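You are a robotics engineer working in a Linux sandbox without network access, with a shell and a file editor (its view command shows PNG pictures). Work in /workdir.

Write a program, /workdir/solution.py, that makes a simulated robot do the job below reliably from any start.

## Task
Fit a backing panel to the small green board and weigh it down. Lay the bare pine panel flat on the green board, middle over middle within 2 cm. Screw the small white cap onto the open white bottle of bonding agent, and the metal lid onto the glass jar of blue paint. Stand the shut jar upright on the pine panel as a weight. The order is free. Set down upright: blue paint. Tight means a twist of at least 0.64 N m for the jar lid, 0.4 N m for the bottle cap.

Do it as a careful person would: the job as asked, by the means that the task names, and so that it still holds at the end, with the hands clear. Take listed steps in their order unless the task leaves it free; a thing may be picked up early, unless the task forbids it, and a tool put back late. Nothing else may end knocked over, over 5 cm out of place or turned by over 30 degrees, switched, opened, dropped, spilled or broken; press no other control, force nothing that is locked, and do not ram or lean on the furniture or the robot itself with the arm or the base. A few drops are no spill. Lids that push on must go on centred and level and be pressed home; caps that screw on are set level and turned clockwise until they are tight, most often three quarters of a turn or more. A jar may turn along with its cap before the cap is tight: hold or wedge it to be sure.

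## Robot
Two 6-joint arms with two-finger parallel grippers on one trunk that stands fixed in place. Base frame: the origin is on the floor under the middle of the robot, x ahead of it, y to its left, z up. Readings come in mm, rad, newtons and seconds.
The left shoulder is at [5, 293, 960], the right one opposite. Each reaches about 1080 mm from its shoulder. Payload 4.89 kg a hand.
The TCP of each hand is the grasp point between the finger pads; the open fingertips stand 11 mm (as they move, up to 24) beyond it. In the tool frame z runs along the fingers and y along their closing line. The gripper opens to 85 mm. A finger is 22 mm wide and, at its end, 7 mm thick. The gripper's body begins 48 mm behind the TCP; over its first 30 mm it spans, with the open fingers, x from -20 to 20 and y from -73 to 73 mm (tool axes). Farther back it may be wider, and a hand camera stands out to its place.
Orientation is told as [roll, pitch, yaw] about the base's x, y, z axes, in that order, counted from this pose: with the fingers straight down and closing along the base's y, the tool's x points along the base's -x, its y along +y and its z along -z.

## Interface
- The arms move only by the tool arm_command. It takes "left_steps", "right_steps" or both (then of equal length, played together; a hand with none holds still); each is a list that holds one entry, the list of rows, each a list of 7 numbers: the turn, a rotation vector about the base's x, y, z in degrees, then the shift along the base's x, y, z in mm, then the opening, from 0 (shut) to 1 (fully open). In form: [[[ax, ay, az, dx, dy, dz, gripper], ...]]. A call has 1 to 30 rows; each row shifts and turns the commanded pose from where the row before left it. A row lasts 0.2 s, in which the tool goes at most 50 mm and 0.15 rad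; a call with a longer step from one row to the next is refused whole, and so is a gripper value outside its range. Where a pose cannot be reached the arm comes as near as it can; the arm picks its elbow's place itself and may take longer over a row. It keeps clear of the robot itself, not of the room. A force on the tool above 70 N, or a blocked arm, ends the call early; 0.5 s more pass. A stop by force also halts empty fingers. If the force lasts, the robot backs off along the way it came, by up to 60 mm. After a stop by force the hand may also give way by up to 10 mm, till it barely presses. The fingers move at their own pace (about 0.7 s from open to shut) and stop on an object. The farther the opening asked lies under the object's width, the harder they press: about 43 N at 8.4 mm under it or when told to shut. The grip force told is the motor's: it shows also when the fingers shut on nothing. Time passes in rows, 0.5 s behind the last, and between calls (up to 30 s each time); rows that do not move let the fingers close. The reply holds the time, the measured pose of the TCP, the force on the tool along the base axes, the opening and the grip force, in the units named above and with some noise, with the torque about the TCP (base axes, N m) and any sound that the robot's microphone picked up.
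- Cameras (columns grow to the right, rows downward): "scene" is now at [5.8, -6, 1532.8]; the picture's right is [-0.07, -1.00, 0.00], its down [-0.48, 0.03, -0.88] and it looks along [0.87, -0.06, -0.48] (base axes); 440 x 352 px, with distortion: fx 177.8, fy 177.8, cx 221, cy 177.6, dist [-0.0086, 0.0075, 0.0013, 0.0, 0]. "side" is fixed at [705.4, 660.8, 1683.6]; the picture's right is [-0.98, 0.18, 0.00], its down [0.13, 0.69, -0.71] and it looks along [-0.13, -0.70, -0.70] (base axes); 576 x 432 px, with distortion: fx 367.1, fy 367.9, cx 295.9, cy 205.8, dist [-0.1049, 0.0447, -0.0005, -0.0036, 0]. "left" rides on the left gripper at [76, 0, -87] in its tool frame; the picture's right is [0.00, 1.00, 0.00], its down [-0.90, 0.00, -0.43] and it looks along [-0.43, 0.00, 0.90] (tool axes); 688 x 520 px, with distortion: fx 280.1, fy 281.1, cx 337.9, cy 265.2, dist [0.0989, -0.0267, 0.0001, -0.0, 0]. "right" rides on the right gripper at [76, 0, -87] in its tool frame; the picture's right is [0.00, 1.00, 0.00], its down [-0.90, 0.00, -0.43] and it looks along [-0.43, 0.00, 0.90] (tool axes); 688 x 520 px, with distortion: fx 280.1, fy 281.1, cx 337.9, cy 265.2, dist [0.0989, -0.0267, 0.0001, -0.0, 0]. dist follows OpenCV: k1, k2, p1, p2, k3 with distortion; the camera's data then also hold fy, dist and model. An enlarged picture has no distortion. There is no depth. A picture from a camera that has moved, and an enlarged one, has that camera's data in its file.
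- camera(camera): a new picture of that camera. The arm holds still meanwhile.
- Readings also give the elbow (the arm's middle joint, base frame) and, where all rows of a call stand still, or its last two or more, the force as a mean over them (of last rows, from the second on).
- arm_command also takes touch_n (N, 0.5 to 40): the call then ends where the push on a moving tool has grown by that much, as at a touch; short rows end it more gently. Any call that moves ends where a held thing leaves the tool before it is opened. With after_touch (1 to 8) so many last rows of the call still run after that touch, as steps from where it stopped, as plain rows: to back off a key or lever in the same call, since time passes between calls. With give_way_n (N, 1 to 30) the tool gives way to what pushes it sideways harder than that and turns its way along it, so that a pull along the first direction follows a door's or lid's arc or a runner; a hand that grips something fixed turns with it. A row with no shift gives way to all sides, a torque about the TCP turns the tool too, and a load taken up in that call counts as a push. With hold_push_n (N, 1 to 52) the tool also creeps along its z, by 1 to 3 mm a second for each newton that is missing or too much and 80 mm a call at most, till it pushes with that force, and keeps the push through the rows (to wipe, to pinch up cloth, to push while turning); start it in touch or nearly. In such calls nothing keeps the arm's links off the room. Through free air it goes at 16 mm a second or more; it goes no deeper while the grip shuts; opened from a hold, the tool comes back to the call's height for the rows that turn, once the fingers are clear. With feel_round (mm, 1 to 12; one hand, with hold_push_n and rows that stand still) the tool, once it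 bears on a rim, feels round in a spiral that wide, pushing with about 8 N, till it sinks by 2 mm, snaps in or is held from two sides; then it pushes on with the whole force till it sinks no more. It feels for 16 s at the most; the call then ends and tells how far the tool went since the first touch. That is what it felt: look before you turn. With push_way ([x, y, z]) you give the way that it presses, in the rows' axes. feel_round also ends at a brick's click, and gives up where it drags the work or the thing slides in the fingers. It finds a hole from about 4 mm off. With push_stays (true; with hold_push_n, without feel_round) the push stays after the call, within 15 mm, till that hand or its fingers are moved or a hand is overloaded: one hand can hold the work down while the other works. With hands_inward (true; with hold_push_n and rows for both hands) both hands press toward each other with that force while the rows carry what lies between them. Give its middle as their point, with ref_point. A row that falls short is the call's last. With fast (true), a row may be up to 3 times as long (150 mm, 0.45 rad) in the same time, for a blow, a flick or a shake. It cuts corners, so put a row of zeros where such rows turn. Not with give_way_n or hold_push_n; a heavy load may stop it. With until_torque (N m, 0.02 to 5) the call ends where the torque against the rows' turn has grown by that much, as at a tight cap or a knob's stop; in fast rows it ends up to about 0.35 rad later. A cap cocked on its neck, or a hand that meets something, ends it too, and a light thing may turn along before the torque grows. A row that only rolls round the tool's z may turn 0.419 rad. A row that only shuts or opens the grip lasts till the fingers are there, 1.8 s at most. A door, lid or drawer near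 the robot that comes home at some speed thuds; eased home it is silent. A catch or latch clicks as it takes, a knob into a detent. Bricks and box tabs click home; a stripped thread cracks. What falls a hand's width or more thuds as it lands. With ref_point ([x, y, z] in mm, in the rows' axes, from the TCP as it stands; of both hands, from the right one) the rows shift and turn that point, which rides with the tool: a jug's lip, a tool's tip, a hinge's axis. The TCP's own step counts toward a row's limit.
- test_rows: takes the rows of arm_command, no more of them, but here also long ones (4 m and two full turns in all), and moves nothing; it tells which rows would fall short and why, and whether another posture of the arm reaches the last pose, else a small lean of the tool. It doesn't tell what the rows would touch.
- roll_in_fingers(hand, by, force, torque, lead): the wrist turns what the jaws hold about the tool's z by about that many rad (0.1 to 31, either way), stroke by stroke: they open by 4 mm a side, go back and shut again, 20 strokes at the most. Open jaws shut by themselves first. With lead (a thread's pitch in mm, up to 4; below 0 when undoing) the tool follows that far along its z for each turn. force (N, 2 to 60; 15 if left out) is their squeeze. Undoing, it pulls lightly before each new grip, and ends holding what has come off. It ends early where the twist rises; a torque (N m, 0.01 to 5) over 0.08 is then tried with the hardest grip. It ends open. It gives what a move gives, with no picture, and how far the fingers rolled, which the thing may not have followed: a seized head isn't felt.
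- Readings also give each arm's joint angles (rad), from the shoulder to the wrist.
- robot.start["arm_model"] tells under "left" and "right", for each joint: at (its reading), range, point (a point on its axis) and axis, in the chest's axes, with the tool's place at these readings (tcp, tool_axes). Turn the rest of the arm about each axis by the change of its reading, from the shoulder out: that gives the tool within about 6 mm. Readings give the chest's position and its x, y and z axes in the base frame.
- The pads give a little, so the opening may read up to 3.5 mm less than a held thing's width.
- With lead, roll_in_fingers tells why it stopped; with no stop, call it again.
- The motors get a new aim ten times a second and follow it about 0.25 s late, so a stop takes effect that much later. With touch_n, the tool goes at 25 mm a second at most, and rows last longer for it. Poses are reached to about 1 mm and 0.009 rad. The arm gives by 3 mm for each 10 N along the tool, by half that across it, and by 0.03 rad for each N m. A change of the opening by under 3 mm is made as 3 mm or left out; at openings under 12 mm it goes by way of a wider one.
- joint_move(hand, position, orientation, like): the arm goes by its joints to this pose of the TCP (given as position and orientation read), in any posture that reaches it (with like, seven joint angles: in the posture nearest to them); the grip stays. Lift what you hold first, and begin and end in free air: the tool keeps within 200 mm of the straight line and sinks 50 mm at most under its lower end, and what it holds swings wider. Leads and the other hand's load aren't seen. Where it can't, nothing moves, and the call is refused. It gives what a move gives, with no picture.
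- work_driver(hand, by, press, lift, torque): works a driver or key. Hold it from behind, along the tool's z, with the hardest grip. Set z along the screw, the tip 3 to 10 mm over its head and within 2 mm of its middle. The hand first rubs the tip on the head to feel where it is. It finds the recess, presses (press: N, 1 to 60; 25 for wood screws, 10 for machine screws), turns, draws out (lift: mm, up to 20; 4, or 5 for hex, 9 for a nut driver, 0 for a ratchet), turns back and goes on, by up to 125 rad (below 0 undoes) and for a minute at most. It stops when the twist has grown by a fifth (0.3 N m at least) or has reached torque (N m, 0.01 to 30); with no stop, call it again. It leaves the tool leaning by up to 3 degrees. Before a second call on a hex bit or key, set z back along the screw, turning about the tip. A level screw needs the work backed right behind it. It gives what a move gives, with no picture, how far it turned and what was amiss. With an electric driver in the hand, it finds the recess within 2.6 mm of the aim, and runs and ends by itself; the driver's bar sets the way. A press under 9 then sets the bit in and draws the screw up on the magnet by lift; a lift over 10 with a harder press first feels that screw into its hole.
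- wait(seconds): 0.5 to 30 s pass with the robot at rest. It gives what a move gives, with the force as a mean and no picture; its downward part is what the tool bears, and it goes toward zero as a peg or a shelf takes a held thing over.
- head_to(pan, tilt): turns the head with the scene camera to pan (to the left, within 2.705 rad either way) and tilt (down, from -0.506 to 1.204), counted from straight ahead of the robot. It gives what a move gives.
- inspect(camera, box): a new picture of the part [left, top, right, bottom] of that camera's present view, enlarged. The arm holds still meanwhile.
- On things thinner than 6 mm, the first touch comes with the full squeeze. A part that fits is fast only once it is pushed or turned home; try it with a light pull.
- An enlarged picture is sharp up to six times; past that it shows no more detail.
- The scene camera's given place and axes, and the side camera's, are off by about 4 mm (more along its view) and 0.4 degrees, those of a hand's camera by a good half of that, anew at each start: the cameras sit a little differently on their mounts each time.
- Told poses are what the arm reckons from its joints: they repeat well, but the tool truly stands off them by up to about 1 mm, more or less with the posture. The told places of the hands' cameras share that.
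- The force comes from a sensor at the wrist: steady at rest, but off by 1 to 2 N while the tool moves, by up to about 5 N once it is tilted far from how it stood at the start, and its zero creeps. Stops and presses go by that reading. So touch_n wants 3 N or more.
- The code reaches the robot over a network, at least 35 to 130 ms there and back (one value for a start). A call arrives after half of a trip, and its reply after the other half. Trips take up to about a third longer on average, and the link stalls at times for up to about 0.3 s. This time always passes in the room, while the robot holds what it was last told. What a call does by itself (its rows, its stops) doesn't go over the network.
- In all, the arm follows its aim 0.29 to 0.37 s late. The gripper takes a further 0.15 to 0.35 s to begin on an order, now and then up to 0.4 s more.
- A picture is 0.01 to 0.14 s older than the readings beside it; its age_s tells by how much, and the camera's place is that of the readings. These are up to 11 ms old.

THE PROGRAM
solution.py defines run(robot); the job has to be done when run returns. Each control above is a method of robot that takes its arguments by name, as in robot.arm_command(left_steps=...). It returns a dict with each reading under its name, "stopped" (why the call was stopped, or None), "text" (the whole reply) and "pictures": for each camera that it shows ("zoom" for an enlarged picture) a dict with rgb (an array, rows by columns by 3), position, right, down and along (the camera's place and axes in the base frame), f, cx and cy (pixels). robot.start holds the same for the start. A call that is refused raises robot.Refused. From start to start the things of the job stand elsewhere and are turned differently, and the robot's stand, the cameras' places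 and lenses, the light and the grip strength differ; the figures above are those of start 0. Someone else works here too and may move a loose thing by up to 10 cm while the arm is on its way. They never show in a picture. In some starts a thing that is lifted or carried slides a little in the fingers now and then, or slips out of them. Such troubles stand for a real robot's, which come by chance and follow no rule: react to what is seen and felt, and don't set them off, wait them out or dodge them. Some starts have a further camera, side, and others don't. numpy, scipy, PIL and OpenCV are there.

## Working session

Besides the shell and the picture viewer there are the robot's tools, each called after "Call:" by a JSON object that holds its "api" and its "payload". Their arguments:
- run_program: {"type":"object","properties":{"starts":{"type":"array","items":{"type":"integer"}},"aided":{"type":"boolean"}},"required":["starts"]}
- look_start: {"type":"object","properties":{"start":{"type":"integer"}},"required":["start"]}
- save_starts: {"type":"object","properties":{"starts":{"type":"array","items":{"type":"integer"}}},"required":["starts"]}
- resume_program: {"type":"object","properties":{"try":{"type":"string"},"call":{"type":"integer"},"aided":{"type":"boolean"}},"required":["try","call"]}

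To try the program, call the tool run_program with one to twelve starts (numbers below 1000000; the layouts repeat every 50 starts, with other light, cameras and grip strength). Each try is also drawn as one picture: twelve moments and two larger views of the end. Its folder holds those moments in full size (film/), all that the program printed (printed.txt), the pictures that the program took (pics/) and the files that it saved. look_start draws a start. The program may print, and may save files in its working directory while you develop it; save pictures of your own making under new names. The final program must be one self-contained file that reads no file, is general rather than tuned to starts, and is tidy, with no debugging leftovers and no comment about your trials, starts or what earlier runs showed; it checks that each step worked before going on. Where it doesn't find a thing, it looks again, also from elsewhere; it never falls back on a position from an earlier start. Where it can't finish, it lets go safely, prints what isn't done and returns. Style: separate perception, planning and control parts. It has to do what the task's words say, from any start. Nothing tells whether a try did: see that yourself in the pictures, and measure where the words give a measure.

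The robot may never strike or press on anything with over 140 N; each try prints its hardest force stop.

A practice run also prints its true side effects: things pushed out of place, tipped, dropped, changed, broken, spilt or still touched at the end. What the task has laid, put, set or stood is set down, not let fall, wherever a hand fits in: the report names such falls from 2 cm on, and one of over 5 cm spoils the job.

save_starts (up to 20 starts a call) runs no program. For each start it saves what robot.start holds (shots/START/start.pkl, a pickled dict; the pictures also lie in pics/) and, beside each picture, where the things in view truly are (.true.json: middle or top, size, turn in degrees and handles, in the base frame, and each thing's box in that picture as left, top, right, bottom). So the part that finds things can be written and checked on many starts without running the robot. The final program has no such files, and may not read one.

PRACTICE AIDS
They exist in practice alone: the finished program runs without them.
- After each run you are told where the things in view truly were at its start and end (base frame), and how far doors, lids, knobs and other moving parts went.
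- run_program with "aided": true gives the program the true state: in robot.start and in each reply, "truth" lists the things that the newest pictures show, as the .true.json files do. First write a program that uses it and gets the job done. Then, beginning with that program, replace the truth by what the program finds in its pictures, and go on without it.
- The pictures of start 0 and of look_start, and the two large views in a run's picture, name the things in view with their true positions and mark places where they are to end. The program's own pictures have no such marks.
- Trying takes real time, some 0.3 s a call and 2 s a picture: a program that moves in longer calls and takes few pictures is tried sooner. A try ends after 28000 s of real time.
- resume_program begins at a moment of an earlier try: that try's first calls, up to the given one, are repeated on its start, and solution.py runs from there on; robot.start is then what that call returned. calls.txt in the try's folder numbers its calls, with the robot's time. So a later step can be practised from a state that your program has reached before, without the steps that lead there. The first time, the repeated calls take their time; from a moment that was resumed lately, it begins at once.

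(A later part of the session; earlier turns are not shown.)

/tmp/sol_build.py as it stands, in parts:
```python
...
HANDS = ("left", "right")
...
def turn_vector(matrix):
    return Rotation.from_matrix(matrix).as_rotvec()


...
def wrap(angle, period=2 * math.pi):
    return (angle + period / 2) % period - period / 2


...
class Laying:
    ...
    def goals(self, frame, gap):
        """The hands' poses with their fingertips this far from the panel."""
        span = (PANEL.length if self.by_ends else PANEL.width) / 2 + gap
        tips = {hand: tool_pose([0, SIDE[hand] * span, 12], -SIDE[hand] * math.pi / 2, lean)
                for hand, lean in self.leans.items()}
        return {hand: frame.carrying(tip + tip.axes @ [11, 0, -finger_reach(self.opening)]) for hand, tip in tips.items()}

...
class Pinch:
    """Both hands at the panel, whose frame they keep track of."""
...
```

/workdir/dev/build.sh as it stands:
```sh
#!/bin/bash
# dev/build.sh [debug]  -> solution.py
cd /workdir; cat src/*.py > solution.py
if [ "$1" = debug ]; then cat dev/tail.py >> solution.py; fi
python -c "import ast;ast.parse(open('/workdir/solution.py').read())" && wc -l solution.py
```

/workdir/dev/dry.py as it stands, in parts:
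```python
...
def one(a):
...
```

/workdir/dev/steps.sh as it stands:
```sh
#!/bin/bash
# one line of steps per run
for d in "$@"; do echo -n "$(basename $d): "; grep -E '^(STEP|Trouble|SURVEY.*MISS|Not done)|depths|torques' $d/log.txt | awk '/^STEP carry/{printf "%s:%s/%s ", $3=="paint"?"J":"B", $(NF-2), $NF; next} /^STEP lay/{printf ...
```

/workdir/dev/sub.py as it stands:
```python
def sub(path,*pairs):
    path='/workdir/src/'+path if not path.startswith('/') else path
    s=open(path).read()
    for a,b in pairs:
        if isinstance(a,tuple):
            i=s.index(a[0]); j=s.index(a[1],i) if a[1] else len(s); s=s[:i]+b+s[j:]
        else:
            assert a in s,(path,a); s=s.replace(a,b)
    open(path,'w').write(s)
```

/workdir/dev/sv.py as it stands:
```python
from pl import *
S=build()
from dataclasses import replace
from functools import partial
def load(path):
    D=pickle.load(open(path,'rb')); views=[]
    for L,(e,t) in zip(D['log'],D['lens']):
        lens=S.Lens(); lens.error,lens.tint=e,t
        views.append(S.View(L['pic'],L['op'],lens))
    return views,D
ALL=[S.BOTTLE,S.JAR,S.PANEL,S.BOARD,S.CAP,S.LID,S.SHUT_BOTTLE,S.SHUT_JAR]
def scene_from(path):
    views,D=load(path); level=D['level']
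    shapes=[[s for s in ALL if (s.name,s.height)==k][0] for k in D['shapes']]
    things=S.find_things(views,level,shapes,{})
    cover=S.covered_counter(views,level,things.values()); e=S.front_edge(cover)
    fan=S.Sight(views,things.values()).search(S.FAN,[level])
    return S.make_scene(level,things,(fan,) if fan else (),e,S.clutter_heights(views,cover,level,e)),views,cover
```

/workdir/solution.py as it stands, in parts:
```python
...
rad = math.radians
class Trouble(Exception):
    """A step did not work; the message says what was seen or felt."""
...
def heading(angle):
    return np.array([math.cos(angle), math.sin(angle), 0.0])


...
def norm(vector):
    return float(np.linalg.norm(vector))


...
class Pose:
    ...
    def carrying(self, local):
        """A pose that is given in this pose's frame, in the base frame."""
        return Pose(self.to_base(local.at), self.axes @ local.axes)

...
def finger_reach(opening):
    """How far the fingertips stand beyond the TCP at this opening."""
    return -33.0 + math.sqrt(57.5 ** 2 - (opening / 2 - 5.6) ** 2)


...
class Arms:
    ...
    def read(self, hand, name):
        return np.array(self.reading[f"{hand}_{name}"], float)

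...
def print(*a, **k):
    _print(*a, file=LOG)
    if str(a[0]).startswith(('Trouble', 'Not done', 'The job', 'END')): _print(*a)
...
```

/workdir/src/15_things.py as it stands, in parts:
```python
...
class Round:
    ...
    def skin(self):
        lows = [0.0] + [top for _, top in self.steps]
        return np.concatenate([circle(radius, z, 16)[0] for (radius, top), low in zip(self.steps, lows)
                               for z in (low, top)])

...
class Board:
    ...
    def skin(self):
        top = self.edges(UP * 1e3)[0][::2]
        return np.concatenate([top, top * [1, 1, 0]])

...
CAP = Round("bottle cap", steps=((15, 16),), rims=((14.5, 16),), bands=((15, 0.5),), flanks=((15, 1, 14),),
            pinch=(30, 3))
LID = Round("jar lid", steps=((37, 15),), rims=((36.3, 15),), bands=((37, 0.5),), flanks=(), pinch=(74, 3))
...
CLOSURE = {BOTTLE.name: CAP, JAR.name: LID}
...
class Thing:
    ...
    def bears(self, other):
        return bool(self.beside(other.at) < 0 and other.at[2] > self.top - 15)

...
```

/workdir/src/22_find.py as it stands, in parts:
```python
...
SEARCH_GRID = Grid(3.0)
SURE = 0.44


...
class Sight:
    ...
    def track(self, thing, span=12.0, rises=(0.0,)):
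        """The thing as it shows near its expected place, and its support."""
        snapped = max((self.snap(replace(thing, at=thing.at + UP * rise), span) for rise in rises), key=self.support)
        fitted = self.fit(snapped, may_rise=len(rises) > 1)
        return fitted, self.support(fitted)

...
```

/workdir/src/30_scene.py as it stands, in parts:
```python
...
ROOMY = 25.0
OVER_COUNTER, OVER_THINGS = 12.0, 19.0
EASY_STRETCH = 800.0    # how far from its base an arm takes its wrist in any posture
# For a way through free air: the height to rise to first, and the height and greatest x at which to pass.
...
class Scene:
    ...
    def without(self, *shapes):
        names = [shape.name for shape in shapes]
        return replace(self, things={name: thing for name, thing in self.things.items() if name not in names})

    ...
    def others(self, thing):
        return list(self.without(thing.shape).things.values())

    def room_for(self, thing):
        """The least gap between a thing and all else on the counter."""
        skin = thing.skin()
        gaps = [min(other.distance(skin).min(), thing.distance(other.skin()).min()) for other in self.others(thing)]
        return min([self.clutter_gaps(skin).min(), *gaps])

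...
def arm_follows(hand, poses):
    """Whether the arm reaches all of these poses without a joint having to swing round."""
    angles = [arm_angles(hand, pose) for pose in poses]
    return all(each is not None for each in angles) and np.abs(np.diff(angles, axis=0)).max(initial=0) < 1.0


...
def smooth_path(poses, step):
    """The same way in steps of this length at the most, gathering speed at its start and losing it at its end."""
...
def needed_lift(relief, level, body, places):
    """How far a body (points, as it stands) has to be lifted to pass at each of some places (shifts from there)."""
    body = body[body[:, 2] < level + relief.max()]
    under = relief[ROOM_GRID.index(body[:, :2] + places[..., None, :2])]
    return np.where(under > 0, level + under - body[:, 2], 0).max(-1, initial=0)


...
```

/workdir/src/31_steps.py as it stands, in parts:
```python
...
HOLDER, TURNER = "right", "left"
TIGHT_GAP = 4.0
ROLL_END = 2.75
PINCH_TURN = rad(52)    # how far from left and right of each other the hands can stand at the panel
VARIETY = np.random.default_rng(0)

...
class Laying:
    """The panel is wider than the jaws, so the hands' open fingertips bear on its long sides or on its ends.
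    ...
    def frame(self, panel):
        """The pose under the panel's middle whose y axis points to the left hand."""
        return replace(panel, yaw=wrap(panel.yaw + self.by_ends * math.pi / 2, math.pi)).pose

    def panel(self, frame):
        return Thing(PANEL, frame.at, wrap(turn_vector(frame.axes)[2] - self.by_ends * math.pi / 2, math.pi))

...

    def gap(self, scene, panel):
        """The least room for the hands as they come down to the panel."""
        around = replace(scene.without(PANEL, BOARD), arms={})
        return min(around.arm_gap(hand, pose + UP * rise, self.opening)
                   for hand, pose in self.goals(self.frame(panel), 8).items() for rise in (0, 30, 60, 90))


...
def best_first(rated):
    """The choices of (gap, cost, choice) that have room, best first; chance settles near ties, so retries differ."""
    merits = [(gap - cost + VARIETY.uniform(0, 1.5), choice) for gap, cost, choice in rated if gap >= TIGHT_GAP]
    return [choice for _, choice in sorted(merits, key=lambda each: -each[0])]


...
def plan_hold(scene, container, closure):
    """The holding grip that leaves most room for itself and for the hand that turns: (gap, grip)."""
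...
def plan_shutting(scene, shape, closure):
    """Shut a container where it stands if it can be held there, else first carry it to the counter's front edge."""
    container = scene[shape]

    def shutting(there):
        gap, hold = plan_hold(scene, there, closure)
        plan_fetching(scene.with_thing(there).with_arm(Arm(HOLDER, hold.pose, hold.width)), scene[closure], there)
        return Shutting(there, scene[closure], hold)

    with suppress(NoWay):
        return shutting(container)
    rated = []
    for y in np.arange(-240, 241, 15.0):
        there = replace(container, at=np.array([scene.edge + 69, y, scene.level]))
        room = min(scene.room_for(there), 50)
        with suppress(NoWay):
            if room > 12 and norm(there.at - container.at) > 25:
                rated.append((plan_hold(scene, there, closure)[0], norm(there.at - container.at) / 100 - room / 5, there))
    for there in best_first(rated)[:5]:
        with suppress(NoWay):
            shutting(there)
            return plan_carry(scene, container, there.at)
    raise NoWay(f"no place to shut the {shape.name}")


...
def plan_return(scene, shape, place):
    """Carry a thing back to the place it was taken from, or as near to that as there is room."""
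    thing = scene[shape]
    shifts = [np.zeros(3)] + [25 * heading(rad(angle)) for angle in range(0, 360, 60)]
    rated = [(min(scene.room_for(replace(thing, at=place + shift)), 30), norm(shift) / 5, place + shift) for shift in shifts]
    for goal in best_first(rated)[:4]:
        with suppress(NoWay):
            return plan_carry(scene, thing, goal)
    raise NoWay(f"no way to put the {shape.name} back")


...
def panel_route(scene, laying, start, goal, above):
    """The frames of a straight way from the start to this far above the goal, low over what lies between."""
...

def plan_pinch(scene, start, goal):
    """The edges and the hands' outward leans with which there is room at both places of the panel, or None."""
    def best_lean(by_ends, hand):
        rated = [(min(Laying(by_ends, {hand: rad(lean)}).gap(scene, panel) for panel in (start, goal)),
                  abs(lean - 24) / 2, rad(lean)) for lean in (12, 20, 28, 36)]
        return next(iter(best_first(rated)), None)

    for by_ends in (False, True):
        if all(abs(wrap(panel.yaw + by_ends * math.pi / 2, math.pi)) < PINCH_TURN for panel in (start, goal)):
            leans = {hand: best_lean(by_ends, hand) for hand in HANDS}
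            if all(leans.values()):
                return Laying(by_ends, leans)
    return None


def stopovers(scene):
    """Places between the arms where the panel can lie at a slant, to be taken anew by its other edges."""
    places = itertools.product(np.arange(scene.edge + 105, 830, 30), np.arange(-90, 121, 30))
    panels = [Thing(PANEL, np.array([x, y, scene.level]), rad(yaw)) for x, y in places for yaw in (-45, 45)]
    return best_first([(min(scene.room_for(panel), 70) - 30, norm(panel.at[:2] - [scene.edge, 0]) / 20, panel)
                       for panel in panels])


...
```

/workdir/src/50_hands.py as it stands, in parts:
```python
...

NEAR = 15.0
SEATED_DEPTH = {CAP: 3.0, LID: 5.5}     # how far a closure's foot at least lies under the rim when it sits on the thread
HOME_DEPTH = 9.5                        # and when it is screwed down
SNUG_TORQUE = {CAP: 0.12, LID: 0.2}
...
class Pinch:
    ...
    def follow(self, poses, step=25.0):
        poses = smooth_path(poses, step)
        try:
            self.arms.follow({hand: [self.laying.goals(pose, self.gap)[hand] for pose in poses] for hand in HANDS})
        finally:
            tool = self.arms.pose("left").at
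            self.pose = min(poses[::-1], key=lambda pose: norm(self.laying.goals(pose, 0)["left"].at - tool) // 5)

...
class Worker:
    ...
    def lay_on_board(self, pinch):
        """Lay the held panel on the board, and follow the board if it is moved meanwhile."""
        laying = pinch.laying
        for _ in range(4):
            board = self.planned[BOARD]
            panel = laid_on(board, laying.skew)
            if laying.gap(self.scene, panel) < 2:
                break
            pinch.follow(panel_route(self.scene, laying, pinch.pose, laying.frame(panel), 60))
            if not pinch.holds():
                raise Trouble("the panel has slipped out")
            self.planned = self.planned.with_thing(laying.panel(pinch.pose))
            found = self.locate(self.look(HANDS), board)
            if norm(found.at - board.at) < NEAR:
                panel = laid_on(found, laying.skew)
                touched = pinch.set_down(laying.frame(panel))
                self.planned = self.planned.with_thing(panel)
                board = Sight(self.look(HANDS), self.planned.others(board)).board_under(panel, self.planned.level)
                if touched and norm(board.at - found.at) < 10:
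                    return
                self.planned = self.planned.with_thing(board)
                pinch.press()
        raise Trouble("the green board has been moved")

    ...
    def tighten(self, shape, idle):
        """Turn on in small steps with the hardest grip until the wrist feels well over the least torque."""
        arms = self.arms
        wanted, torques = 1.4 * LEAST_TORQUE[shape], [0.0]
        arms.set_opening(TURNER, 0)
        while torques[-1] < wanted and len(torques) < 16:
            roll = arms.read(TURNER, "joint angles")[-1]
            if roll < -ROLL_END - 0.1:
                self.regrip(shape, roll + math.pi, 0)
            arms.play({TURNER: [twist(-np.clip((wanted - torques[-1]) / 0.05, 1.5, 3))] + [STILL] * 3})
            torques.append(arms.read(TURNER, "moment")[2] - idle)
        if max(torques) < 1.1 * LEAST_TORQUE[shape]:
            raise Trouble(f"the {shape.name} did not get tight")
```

```bash
cd /workdir; dev/steps.sh runs/033*; grep -c leant runs/033*/log.txt; for d in 033_start31 033_start33; do grep -E "^STEP|held thing left" runs/$d/log.txt | grep -B1 -A2 "^ *#.*held thing left" | cut -c1-170; done; echo; grep -A32 "STEP carry paint jar" runs/033_start34/log.txt | tail -34 | cut -c1-200
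```

```text
033_start30: lay J:right/30 shut (9.0>11.9 0.9) J:left/15 shut (6.5>11.1 0.58)  feel=1
033_start31: lay J:left/30 shut (8.0>11.0 0.95) J:left/0 B:right/30 shut (6.4>11.3 0.6) B:right/30 <<Trouble: stopped in row 8 (right hand): the held thing left the tool; >> B:right/30  feel=0
033_start32: lay J:left/30 shut (8.8>11.2 0.94) J:left/0 B:right/45 shut (6.5>11.3 0.57) B:right/30  feel=0
033_start33: lay J:left/15 shut (10.6>14.1 0.9) J:left/15 B:right/30 <<Trouble: stopped in row 9 (right hand): the held thing left the tool; >> B:left/30 shut (6.5>11.2 0.56) B:left/30  feel=1
033_start34: lay J:left/30 shut (7.7>10.9 0.98) J:left/0 B:right/45 shut (6.2>11.0 0.57) B:right/30  feel=0
033_start35: J:right/0 lay shut (8.0>11.3 0.95) J:left/0 B:right/45 shut (6.2>10.9 0.57) B:right/30  feel=1
033_start36: lay J:right/45 shut (8.2>11.9 0.9) J:left/0 B:right/30 shut (6.5>11.5 0.56) B:right/30  feel=0
033_start37: lay J:right/30 shut (8.2>11.6 0.93) J:left/0 B:right/30 shut (6.4>11.0 0.58) B:right/30  feel=1
runs/033_start30/log.txt:0
runs/033_start31/log.txt:0
runs/033_start32/log.txt:0
runs/033_start33/log.txt:0
runs/033_start34/log.txt:0
runs/033_start35/log.txt:0
runs/033_start36/log.txt:0
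runs/033_start37/log.txt:0
STEP carry bottle [ 604.78 -133.99  910.58] -> [ 884.15 -206.14  910.58] right lean 30
   #225 t488 r25 [667.9, -131.7, 1023.4] F[-0.9, -0.4, 1.0] M-0.04 op52.4 g0.0 q-0.02  stopped in row 8 (right hand): the held thing left the tool; the commanded pose is 
Trouble: stopped in row 8 (right hand): the held thing left the tool; the commanded pose is now the measured one
STEP carry bottle [ 631.02 -134.03  910.58] -> [ 884.15 -206.14  910.58] right lean 30
STEP carry bottle [ 837.38 -173.77  909.72] -> [ 609.   -150.    909.72] right lean 30
   #155 t330 r21 [752.8, -141.5, 1066.7] F[-1.4, -1.5, 0.0] M0.15 op20.3 g0.1 q-0.07  stopped in row 9 (right hand): the held thing left the tool; the commanded pose is n
Trouble: stopped in row 9 (right hand): the held thing left the tool; the commanded pose is now the measured one
STEP carry bottle [ 803.89 -155.02  909.72] -> [ 604.5  -150.    909.72] left lean 30

--
STEP carry paint jar [605.8  -91.1  910.04] -> [676.99 336.11 948.16] left lean 0
   #117 t260 l21 [605.4, -90.8, 1076.9] F[0.0, 1.5, 0.2] M-0.03 op85.1 g0.1 q-0.21   
  track paint jar moved [-0.12  1.13  0.  ] support 0.76 
  track paint jar moved [-3.49  3.83  0.  ] support 0.76 
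   #119 t261 l2 [605.2, -89.9, 1077.2] F[-0.2, 0.0, 0.3] M-0.04 op85.1 g0.0 q-0.22   
   #120 t265 l15 [605.8, -89.7, 1007.4] F[0.0, 0.7, 0.1] M0.0 op85.1 g0.1 q-0.21 {'touch_n': 8}  
   #121 t267 l1 [605.8, -89.8, 1007.8] F[-0.1, 0.7, 0.1] M-0.01 op72.8 g17.0 q-0.21   
   #122 t274 l30 [680.1, 219.8, 1048.5] F[0.5, 0.2, -5.9] M-0.02 op73.3 g18.4 q-0.68   
   #123 t276 l11 [677.5, 336.2, 1064.6] F[-0.2, 0.0, -4.6] M0.0 op73.3 g18.7 q-0.86   
  track pine panel moved [0.66 0.44 0.  ] support 0.68 
   #125 t278 l2 [677.5, 336.0, 1064.5] F[-0.2, 0.4, -4.6] M0.0 op73.3 g18.3 q-0.86   
   #126 t280 l23 [677.6, 336.4, 1059.3] F[-0.8, -0.2, -4.4] M0.01 op73.3 g18.4 q-0.86 {'touch_n': 4} stopped in row 8 (left hand): the force on the tool changed by as much as was asked; the commanded 
   #127 t281 l2 [677.3, 336.3, 1059.2] F[-2.9, -0.2, 3.3] M0.0 op73.3 g18.2 q-0.86   
   #128 t284 l1 [677.4, 336.2, 1059.2] F[-0.8, 0.1, 0.7] M0.01 op77.6 g0.1 q-0.86   
   #129 t285 l1 [677.4, 336.2, 1059.3] F[-0.7, 0.3, 0.4] M0.01 op85.1 g0.1 q-0.86   
   #130 t287 l8 [677.3, 336.2, 1125.3] F[-0.3, -0.2, -0.4] M-0.03 op85.1 g0.1 q-0.86   
   #131 t290 l11 [399.7, 429.8, 1229.7] F[0.3, 0.2, 0.1] M-0.01 op85.1 g0.1 q-0.43   
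   #132 t292 l6 [600.7, 339.7, 1230.3] F[1.0, 1.0, 0.2] M-0.07 op85.1 g0.0 q-0.11 r6 [599.6, -339.2, 1230.3] F[0.0, 0.1, 0.1] M0.01 op85.1 g0.0 q-0.11   
   #135 t294 l6 [619.8, 135.2, 1230.2] F[1.6, 0.5, 0.1] M-0.04 op85.1 g0.1 q0.28 r6 [620.6, -135.6, 1229.6] F[-0.2, 0.3, 0.0] M-0.01 op85.1 g0.1 q0.27   
   #138 t298 l13 [720.6, 230.2, 1149.0] F[-0.7, 0.1, 0.1] M-0.01 op85.1 g0.0 q-1.32 r13 [720.2, -230.8, 1150.0] F[-0.2, 0.4, -0.6] M-0.01 op85.1 g0.1 q-1.31   
SURVEY #140 t298 level 910.0 cpu 6.9  
  bottle [ 941.73 -207.85  910.04] 0.75 
  paint jar [669.58 342.6  948.04] 0.70 
  pine panel [676.99 336.18 929.66] 0.63 
  green board [678.   335.   910.04] 0.43 
  bottle cap [650.08  -0.02 910.04] 0.76 
   #141 t308 l13 [400.3, 429.9, 1231.1] F[0.4, 0.3, 0.3] M-0.03 op85.1 g0.1 q-0.44 r13 [399.8, -429.3, 1230.4] F[0.6, 0.3, -0.6] M0.01 op85.1 g0.1 q-0.43   
STEP carry bottle [ 941.73 -207.85  910.04] -> [606.   -90.   910.04] right lean 45
   #142 t314 r16 [881.5, -208.1, 1103.3] F[-0.1, 0.8, 0.8] M-0.07 op52.5 g0.0 q0.08   
  track bottle moved [ 1.81 -0.47  0.  ] support 0.82 
  track bottle moved [7.55 2.65 0.  ] support 0.82 
  track bottle moved [-13.96  -3.67   0.  ] support 0.13 
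   #144 t315 r2 [883.4, -209.1, 1103.3] F[0.0, 1.2, 0.8] M-0.14 op52.5 g0.1 q0.08   
```

View /workdir/runs/033_start34/film.png

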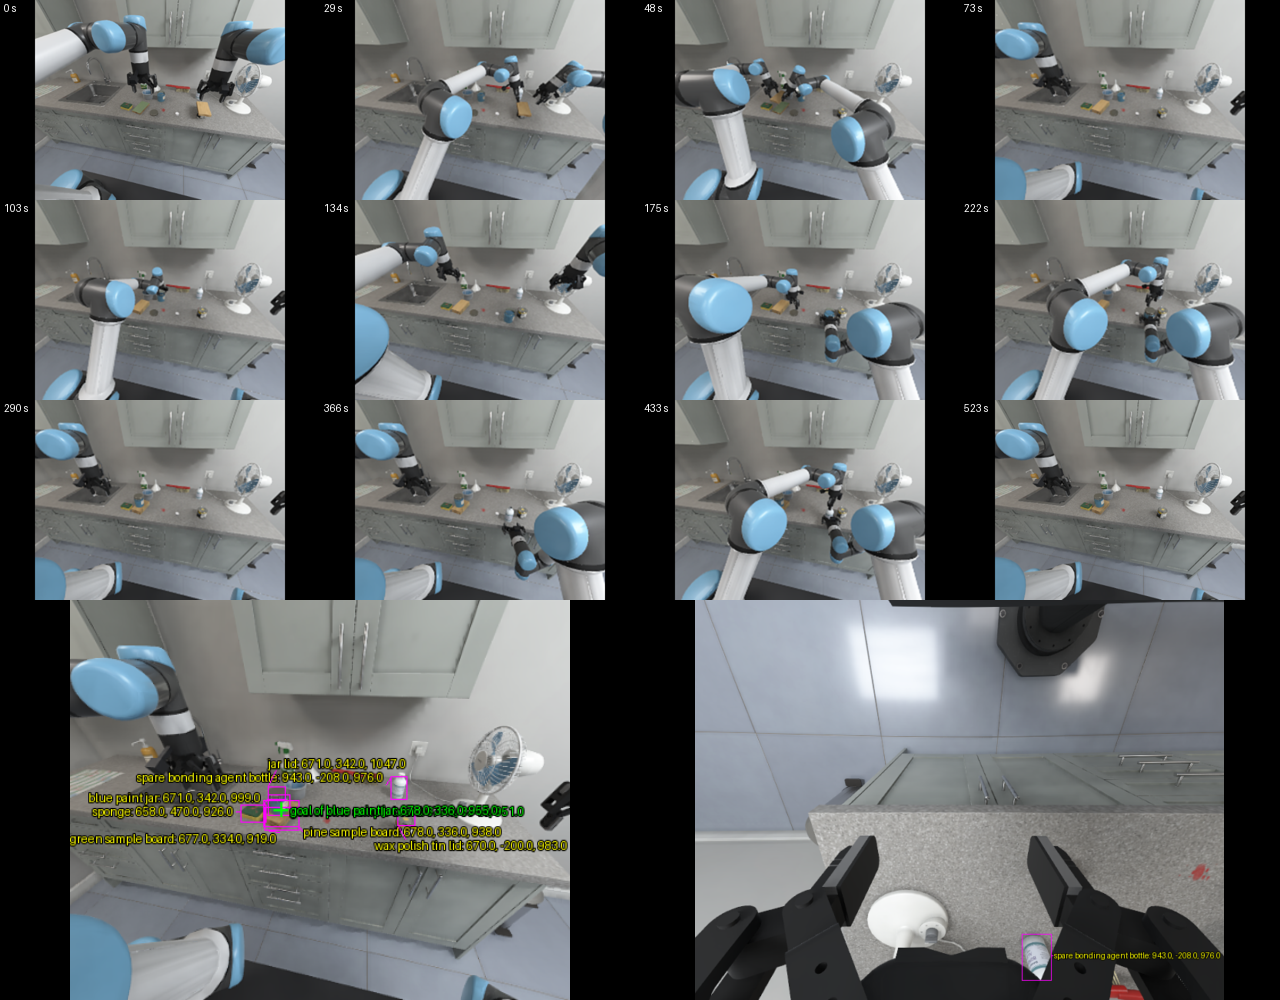

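```bash
cd /workdir; rm -rf src_bak5; cp -r src src_bak5; dev/build.sh; awk 'length>120{print FILENAME": "FNR": "$0}' src/*.py; python - <<'E'
import ast,re,collections
src=open('/workdir/solution.py').read(); t=ast.parse(src)
words=collections.Counter(re.findall(r'[A-Za-z_]\w*',src))
defs=set()
for n in ast.walk(t):
    if isinstance(n,(ast.FunctionDef,ast.ClassDef)): defs.add(n.name)
    if isinstance(n,ast.Name) and isinstance(n.ctx,ast.Store): defs.add(n.id)
    if isinstance(n,ast.Attribute) and isinstance(n.ctx,ast.Store): defs.add(n.attr)
    if isinstance(n,ast.alias): defs.add((n.asname or n.name).split('.')[0])
print('once:',[d for d in defs if words[d]<2])
for f in ast.walk(t):
    if isinstance(f,ast.FunctionDef):
        loads={n.id for n in ast.walk(f) if isinstance(n,ast.Name) and isinstance(n.ctx,ast.Load)}
        st={n.id for n in ast.walk(f) if isinstance(n,ast.Name) and isinstance(n.ctx,ast.Store)}|{a.arg for a in f.args.args}
        u=st-loads-{'_','self'}
        if u: print(f.name,u)
E
grep -n "#" solution.py | grep -v "=====" | cut -c1-150; grep -n "open(\|print(" solution.py
```

```text
1895 solution.py
src/15_things.py: 84:         corners = np.array([[1, 1, 2], [-1, 1, 2], [-1, -1, 2], [1, -1, 2]]) * [self.length, self.width, self.height] / 2
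src/22_find.py: 142:         """A thing that has been gripped where it stood, and so is hardly off, as it shows; unchanged if it shows badly."""
src/22_find.py: 154:         tracked = [(*self.track(thing, rises=rises), colour) for colour, thing in rough[:7] if colour > 0.5 * rough[0][0]]
src/22_find.py: 190:                 for other in others.values() if isinstance(other.shape, Board) or CLOSURE.get(other.shape.name) is shape]
src/30_scene.py: 10: DETOURS = ((0, 0, 2e3), (200, 0, 2e3), (0, 230, 700), (170, 230, 700), (200, 280, 640), (170, 190, 580), (200, 250, 520),
src/30_scene.py: 84:         heights = np.maximum(ndimage.grey_dilation(self.clutter, size=(5, 5)), ndimage.grey_dilation(hands, size=(9, 9)))
src/31_steps.py: 81:         return {hand: frame.carrying(tip + tip.axes @ [11, 0, -finger_reach(self.opening)]) for hand, tip in tips.items()}
src/31_steps.py: 168:     scene = scene.without(container.shape, *(other.shape for other in scene.others(container) if container.bears(other)))
src/31_steps.py: 200:                 rated.append((plan_hold(scene, there, closure)[0], norm(there.at - container.at) / 100 - room / 5, there))
src/31_steps.py: 216:     rated = [(min(scene.room_for(replace(thing, at=place + shift)), 30), norm(shift) / 5, place + shift) for shift in shifts]
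src/31_steps.py: 225:     places = [np.array([x, y, scene.level]) for x in np.arange(scene.edge + 90, 900, 30) for y in np.arange(-240, 241, 30)]
src/31_steps.py: 226:     rated = [(min(scene.room_for(replace(thing, at=place)), 90), norm(place - thing.at) / 20, place) for place in places]
src/31_steps.py: 248:         lifts.append(needed_lift(relief, scene.level, np.concatenate([laying.panel(frame).skin(), *hands]), np.zeros(2)))
src/50_hands.py: 6: SEATED_DEPTH = {CAP: 3.0, LID: 5.5}     # how far a closure's foot at least lies under the rim when it sits on the thread
once: ['__getitem__']
covered_counter {'seen'}
plan_shutting {'gap'}
shutting {'gap'}
21:# Geometry and the robot's model
124:# The right arm; the left one is its mirror image.
198:# The things of the job
205:    steps: tuple    # (radius, top height) of stacked cylinders that enclose it
206:    rims: tuple     # (radius, height) of circles that show whole from above
207:    bands: tuple    # (radius, height) of circles that show on the near side only
208:    flanks: tuple   # (radius, low, high) of straight walls
209:    pinch: tuple    # (width, lowest height) of the part by which it is carried
355:# Perception: pictures and their geometry
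496:# Perception: the counter's grain gives its height, the cameras' errors and the places where it is bare
579:# Perception: finding things, first roughly by their colour, then exactly by their edges
606:# For each thing: what tells it from its surroundings, and the heights at which to look for that.
784:# Perception: the counter's front edge and whatever else stands on the counter
830:# Planning: the scene and clear motions through it
833:CABINET_SETBACK, CABINET_RISE = 240.0, 480.0    # the wall cabinet's lower front edge, from that of the counter
836:EASY_STRETCH = 800.0    # how far from its base an arm takes its wrist in any posture
837:# For a way through free air: the height to rise to first, and the height and greatest x at which to pass.
1036:# Planning: grips, places and carries for the steps of the job
1043:PINCH_TURN = rad(52)    # how far from left and right of each other the hands can stand at the panel
1350:# Control: the arms and their cameras
1452:# Control: carrying out the planned steps
1456:SEATED_DEPTH = {CAP: 3.0, LID: 5.5}     # how far a closure's foot at least lies under the rim when it sits on the thread
1457:HOME_DEPTH = 9.5                        # and when it is screwed down
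1730:        if shape is CAP:    # the lid hides too much of the jar for this
1784:# The job: look, choose the next step, do it, and look again
1787:# Place, yaw and lean (degrees) from which the left hand looks at the counter; the right hand mirrors them.
1879:            print("Trouble:", trouble)
1895:    print("Not done: " + "; ".join(job.undone()) if job.undone() else "The job is done.")
```

```bash
cd /workdir/dev; python - <<'E'
from sub import sub
sub('15_things.py',
('''        corners = np.array([[1, 1, 2], [-1, 1, 2], [-1, -1, 2], [1, -1, 2]]) * [self.length, self.width, self.height] / 2
''','''        half = np.array([self.length, self.width, self.height]) / 2
        corners = half * [[1, 1, 2], [-1, 1, 2], [-1, -1, 2], [1, -1, 2]]
'''))
sub('22_find.py',
('''"""A thing that has been gripped where it stood, and so is hardly off, as it shows; unchanged if it shows badly."""''',
 '''"""A thing that is held where it stood, and so is hardly off, as it shows; unchanged if it shows badly."""'''),
('''        tracked = [(*self.track(thing, rises=rises), colour) for colour, thing in rough[:7] if colour > 0.5 * rough[0][0]]
''','''        tracked = [(*self.track(thing, rises=rises), colour)
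                   for colour, thing in rough[:7] if colour > 0.5 * rough[0][0]]
'''),
('''                for other in others.values() if isinstance(other.shape, Board) or CLOSURE.get(other.shape.name) is shape]
''','''                for other in others.values()
                if isinstance(other.shape, Board) or CLOSURE.get(other.shape.name) is shape]
'''),
('SURE = 0.44\n','SURE = 0.44     # the least support by edges at which a thing counts as seen\n'))
sub('30_scene.py',
('''DETOURS = ((0, 0, 2e3), (200, 0, 2e3), (0, 230, 700), (170, 230, 700), (200, 280, 640), (170, 190, 580), (200, 250, 520),
           (280, 0, 2e3))
''','''DETOURS = ((0, 0, math.inf), (200, 0, math.inf), (0, 230, 700), (170, 230, 700), (200, 280, 640), (170, 190, 580),
           (200, 250, 520), (280, 0, math.inf))
'''),
('''        heights = np.maximum(ndimage.grey_dilation(self.clutter, size=(5, 5)), ndimage.grey_dilation(hands, size=(9, 9)))
''','''        heights = np.maximum(ndimage.grey_dilation(self.clutter, size=(5, 5)),
                             ndimage.grey_dilation(hands, size=(9, 9)))
'''),
('OVER_COUNTER, OVER_THINGS = 12.0, 19.0\n','OVER_COUNTER, OVER_THINGS = 12.0, 19.0          # how high things are carried\n'),
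('EASY_STRETCH = 800.0    #','EASY_STRETCH = 800.0                            #'))
sub('31_steps.py',
('''TIGHT_GAP = 4.0
ROLL_END = 2.75
''','''TIGHT_GAP = 4.0         # the least room that a planned pose must have
ROLL_END = 2.75         # how far the last joint turns either way in a stroke
'''),
('''        return {hand: frame.carrying(tip + tip.axes @ [11, 0, -finger_reach(self.opening)]) for hand, tip in tips.items()}
''','''        to_tcp = [11, 0, -finger_reach(self.opening)]
        return {hand: frame.carrying(tip + tip.axes @ to_tcp) for hand, tip in tips.items()}
'''),
('''    scene = scene.without(container.shape, *(other.shape for other in scene.others(container) if container.bears(other)))
''','''    borne = [other.shape for other in scene.others(container) if container.bears(other)]
    scene = scene.without(container.shape, *borne)
'''),
('''        gap, hold = plan_hold(scene, there, closure)
''','''        _, hold = plan_hold(scene, there, closure)
'''),
('''        room = min(scene.room_for(there), 50)
        with suppress(NoWay):
            if room > 12 and norm(there.at - container.at) > 25:
                rated.append((plan_hold(scene, there, closure)[0], norm(there.at - container.at) / 100 - room / 5, there))
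''','''        room, distance = min(scene.room_for(there), 50), norm(there.at - container.at)
        if room > 12 and distance > 25:
            with suppress(NoWay):
                rated.append((plan_hold(scene, there, closure)[0], distance / 100 - room / 5, there))
'''),
('''    shifts = [np.zeros(3)] + [25 * heading(rad(angle)) for angle in range(0, 360, 60)]
    rated = [(min(scene.room_for(replace(thing, at=place + shift)), 30), norm(shift) / 5, place + shift) for shift in shifts]
''','''    goals = [place] + [place + 25 * heading(rad(angle)) for angle in range(0, 360, 60)]
    rated = [(min(scene.room_for(replace(thing, at=goal)), 30), norm(goal - place) / 5, goal) for goal in goals]
'''),
('''    places = [np.array([x, y, scene.level]) for x in np.arange(scene.edge + 90, 900, 30) for y in np.arange(-240, 241, 30)]
    rated = [(min(scene.room_for(replace(thing, at=place)), 90), norm(place - thing.at) / 20, place) for place in places]
''','''    places = [np.array([x, y, scene.level])
              for x in np.arange(scene.edge + 90, 900, 30) for y in np.arange(-240, 241, 30)]
    rated = [(min(scene.room_for(replace(thing, at=place)), 90), norm(place - thing.at) / 20, place)
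             for place in places]
'''),
('''        lifts.append(needed_lift(relief, scene.level, np.concatenate([laying.panel(frame).skin(), *hands]), np.zeros(2)))
''','''        body = np.concatenate([laying.panel(frame).skin(), *hands])
        lifts.append(needed_lift(relief, scene.level, body, np.zeros(2)))
'''))
sub('50_hands.py',
('''NEAR = 15.0
SEATED_DEPTH = {CAP: 3.0, LID: 5.5}     # how far a closure's foot at least lies under the rim when it sits on the thread
''','''NEAR = 15.0                             # a thing that is farther off than this has been moved
SEATED_DEPTH = {CAP: 3.0, LID: 5.5}     # the least depth of a closure's foot under the rim when it sits on the thread
'''))
E
cd ..; dev/build.sh; awk 'length>120' solution.py; cd dev; OMP_NUM_THREADS=1 timeout 560 python dry.py 18 20
```

```text
1904 solution.py
28 18 [paint jar [821.  19.]] jar shut tle shut jar via lay0 jar tle   11
4 19 [green board [704. 351.]] lay0 <UNREACHABLE> lay0 <UNREACHABLE> jar shut tle shut tle lay-15 jar tle   9
28 19 [jar lid [595. 281.]] jar shut tle shut jar via lay0 jar tle   13
Counter({'ok': 57, 'odd': 3})
```

```bash
cd /workdir/dev; cat > q11.py <<'E'
import sys
from dry import *
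orig=S.Pinch.follow
def fl(self,poses,step=25.0):
    ps=S.smooth_path(poses,step)
    bad=[(p.at.round(),round(np.degrees(S.turn_vector(p.axes)[2])),h) for p in ps for h in S.HANDS if TRUE_IK(h,self.laying.goals(p,0)[h],spare=0) is None]
    if bad: print('leans',np.degrees(list(self.laying.leans.values())),'n',len(ps),'end',ps[-1].at.round(),'bad',bad)
    return orig(self,poses,step)
S.Pinch.follow=fl
for a in sys.argv[1:]: print(a, one(tuple(map(int,a.split(',')))))
E
OMP_NUM_THREADS=1 timeout 500 python q11.py 4,19 2>&1 | cut -c1-700
```

```text
leans [20. 28.] n 31 end [ 704.  351. 1031.] bad [(array([ 704.,  351., 1031.]), 0, 'right')]
leans [20. 28.] n 31 end [ 671. -200. 1000.] bad [(array([ 704.,  351., 1031.]), 0, 'right'), (array([ 704.,  351., 1036.]), 0, 'right'), (array([ 704.,  351., 1046.]), 0, 'right')]
leans [20. 28.] n 31 end [ 704.  351. 1031.] bad [(array([ 704.,  351., 1031.]), 0, 'right')]
leans [20. 28.] n 31 end [ 671. -200. 1000.] bad [(array([ 704.,  351., 1031.]), 0, 'right'), (array([ 704.,  351., 1036.]), 0, 'right'), (array([ 704.,  351., 1046.]), 0, 'right')]
4 19 [green board [704. 351.]] lay0 <UNREACHABLE> lay0 <UNREACHABLE> jar shut tle shut tle lay-15 jar tle   9
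4,19 odd
```

```bash
cd /workdir/dev; python - <<'E'
from sub import sub
sub('31_steps.py',
('''    def gap(self, scene, panel):
''','''    def reaches(self, frames):
        return all(arm_follows(hand, [self.goals(frame, 0)[hand] for frame in frames]) for hand in HANDS)

    def gap(self, scene, panel):
'''),
(('def plan_pinch(','def stopovers('),'''def plan_pinch(scene, start, goal):
    """The edges and the hands' outward leans with which the panel can go from one place to the other, or None."""
    def roomy_leans(by_ends, hand):
        return best_first([(min(Laying(by_ends, {hand: rad(lean)}).gap(scene, panel) for panel in (start, goal)),
                            abs(lean - 24) / 2, rad(lean)) for lean in (12, 20, 28, 36)])

    for by_ends in (False, True):
        if all(abs(wrap(panel.yaw + by_ends * math.pi / 2, math.pi)) < PINCH_TURN for panel in (start, goal)):
            for leans in itertools.product(*(roomy_leans(by_ends, hand) for hand in HANDS)):
                laying = Laying(by_ends, dict(zip(HANDS, leans)))
                if laying.reaches(panel_route(scene, laying, laying.frame(start), laying.frame(goal), OVER_BOARD)):
                    return laying
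    return None


'''),
('''VARIETY =''','''OVER_BOARD = 60.0       # how high the panel waits while the hands look at the board under it
VARIETY ='''))
sub('50_hands.py',
('''            if laying.gap(self.scene, panel) < 2:
                break
            pinch.follow(panel_route(self.scene, laying, pinch.pose, laying.frame(panel), 60))
''','''            route = panel_route(self.scene, laying, pinch.pose, laying.frame(panel), OVER_BOARD)
            if laying.gap(self.scene, panel) < 2 or not laying.reaches(route):
                break
            pinch.follow(route)
'''))
E
OMP_NUM_THREADS=1 timeout 200 python q11.py 4,19 28,19 2>&1 | cut -c1-400; rm -f /tmp/scenes.pkl; (OMP_NUM_THREADS=1 nohup python dry.py 0 8 > /tmp/dry3.txt 2>&1; echo finished >> /tmp/dry3.txt) 
```

```text
4,19 ok
28 19 [jar lid [595. 281.]] jar shut tle shut jar via lay0 jar tle   11
28,19 odd
Still running in the background as job /tmp/bash_jobs.1000/fefb5f137dbd (pid 10272).
```

```bash
cat /tmp/dry3.txt; pgrep -fa dry.py | head -3
```

```text
28 1 [jar lid [656. 144.]] jar shut tle shut tle via lay0 jar tle   13
28 2 [paint jar [833.  32.]] jar shut tle shut jar via lay0 jar tle   12
28 3 [green board [751. 204.]] jar shut tle shut jar via lay0 jar tle   12
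28 4 [green board [742. 208.]] jar shut tle shut jar via lay0 jar tle   13
28 5 [green board [743. 195.]] jar shut tle shut jar via lay0 jar tle   12
28 6 [green board [739. 198.]] jar shut tle shut jar via lay0 jar tle   13
28 7 [jar lid [646. 268.]] jar shut tle shut jar via lay0 jar tle   13
Counter({'ok': 297, 'odd': 7})
finished
```

```bash
cd /workdir/dev; python - <<'E'
from sub import sub
sub('50_hands.py',
('''            raise Trouble(f"the {shape.name} did not get tight")
''','''            raise Trouble(f"the {shape.name} did not get tight")
        print(f"The {shape.name} is tight at {max(torques):.2f} N m.")
'''))
E
cd ..; dev/build.sh; awk 'length>120' solution.py; grep -c "DEBUG" solution.py; tail -12 solution.py; rm -rf src_bak6; cp -r src src_bak6; md5sum solution.py
```

```text
1910 solution.py
0
        with suppress(Trouble):
            if self.scene:
                self.worker.go_home()


def run(robot):
    job = Job(robot)
    for _ in range(ROUNDS):
        if not job.advance():
            break
    job.stand_clear()
    print("Not done: " + "; ".join(job.undone()) if job.undone() else "The job is done.")
a073473c38fa66aebf3fbd082f9978ed  solution.py
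```

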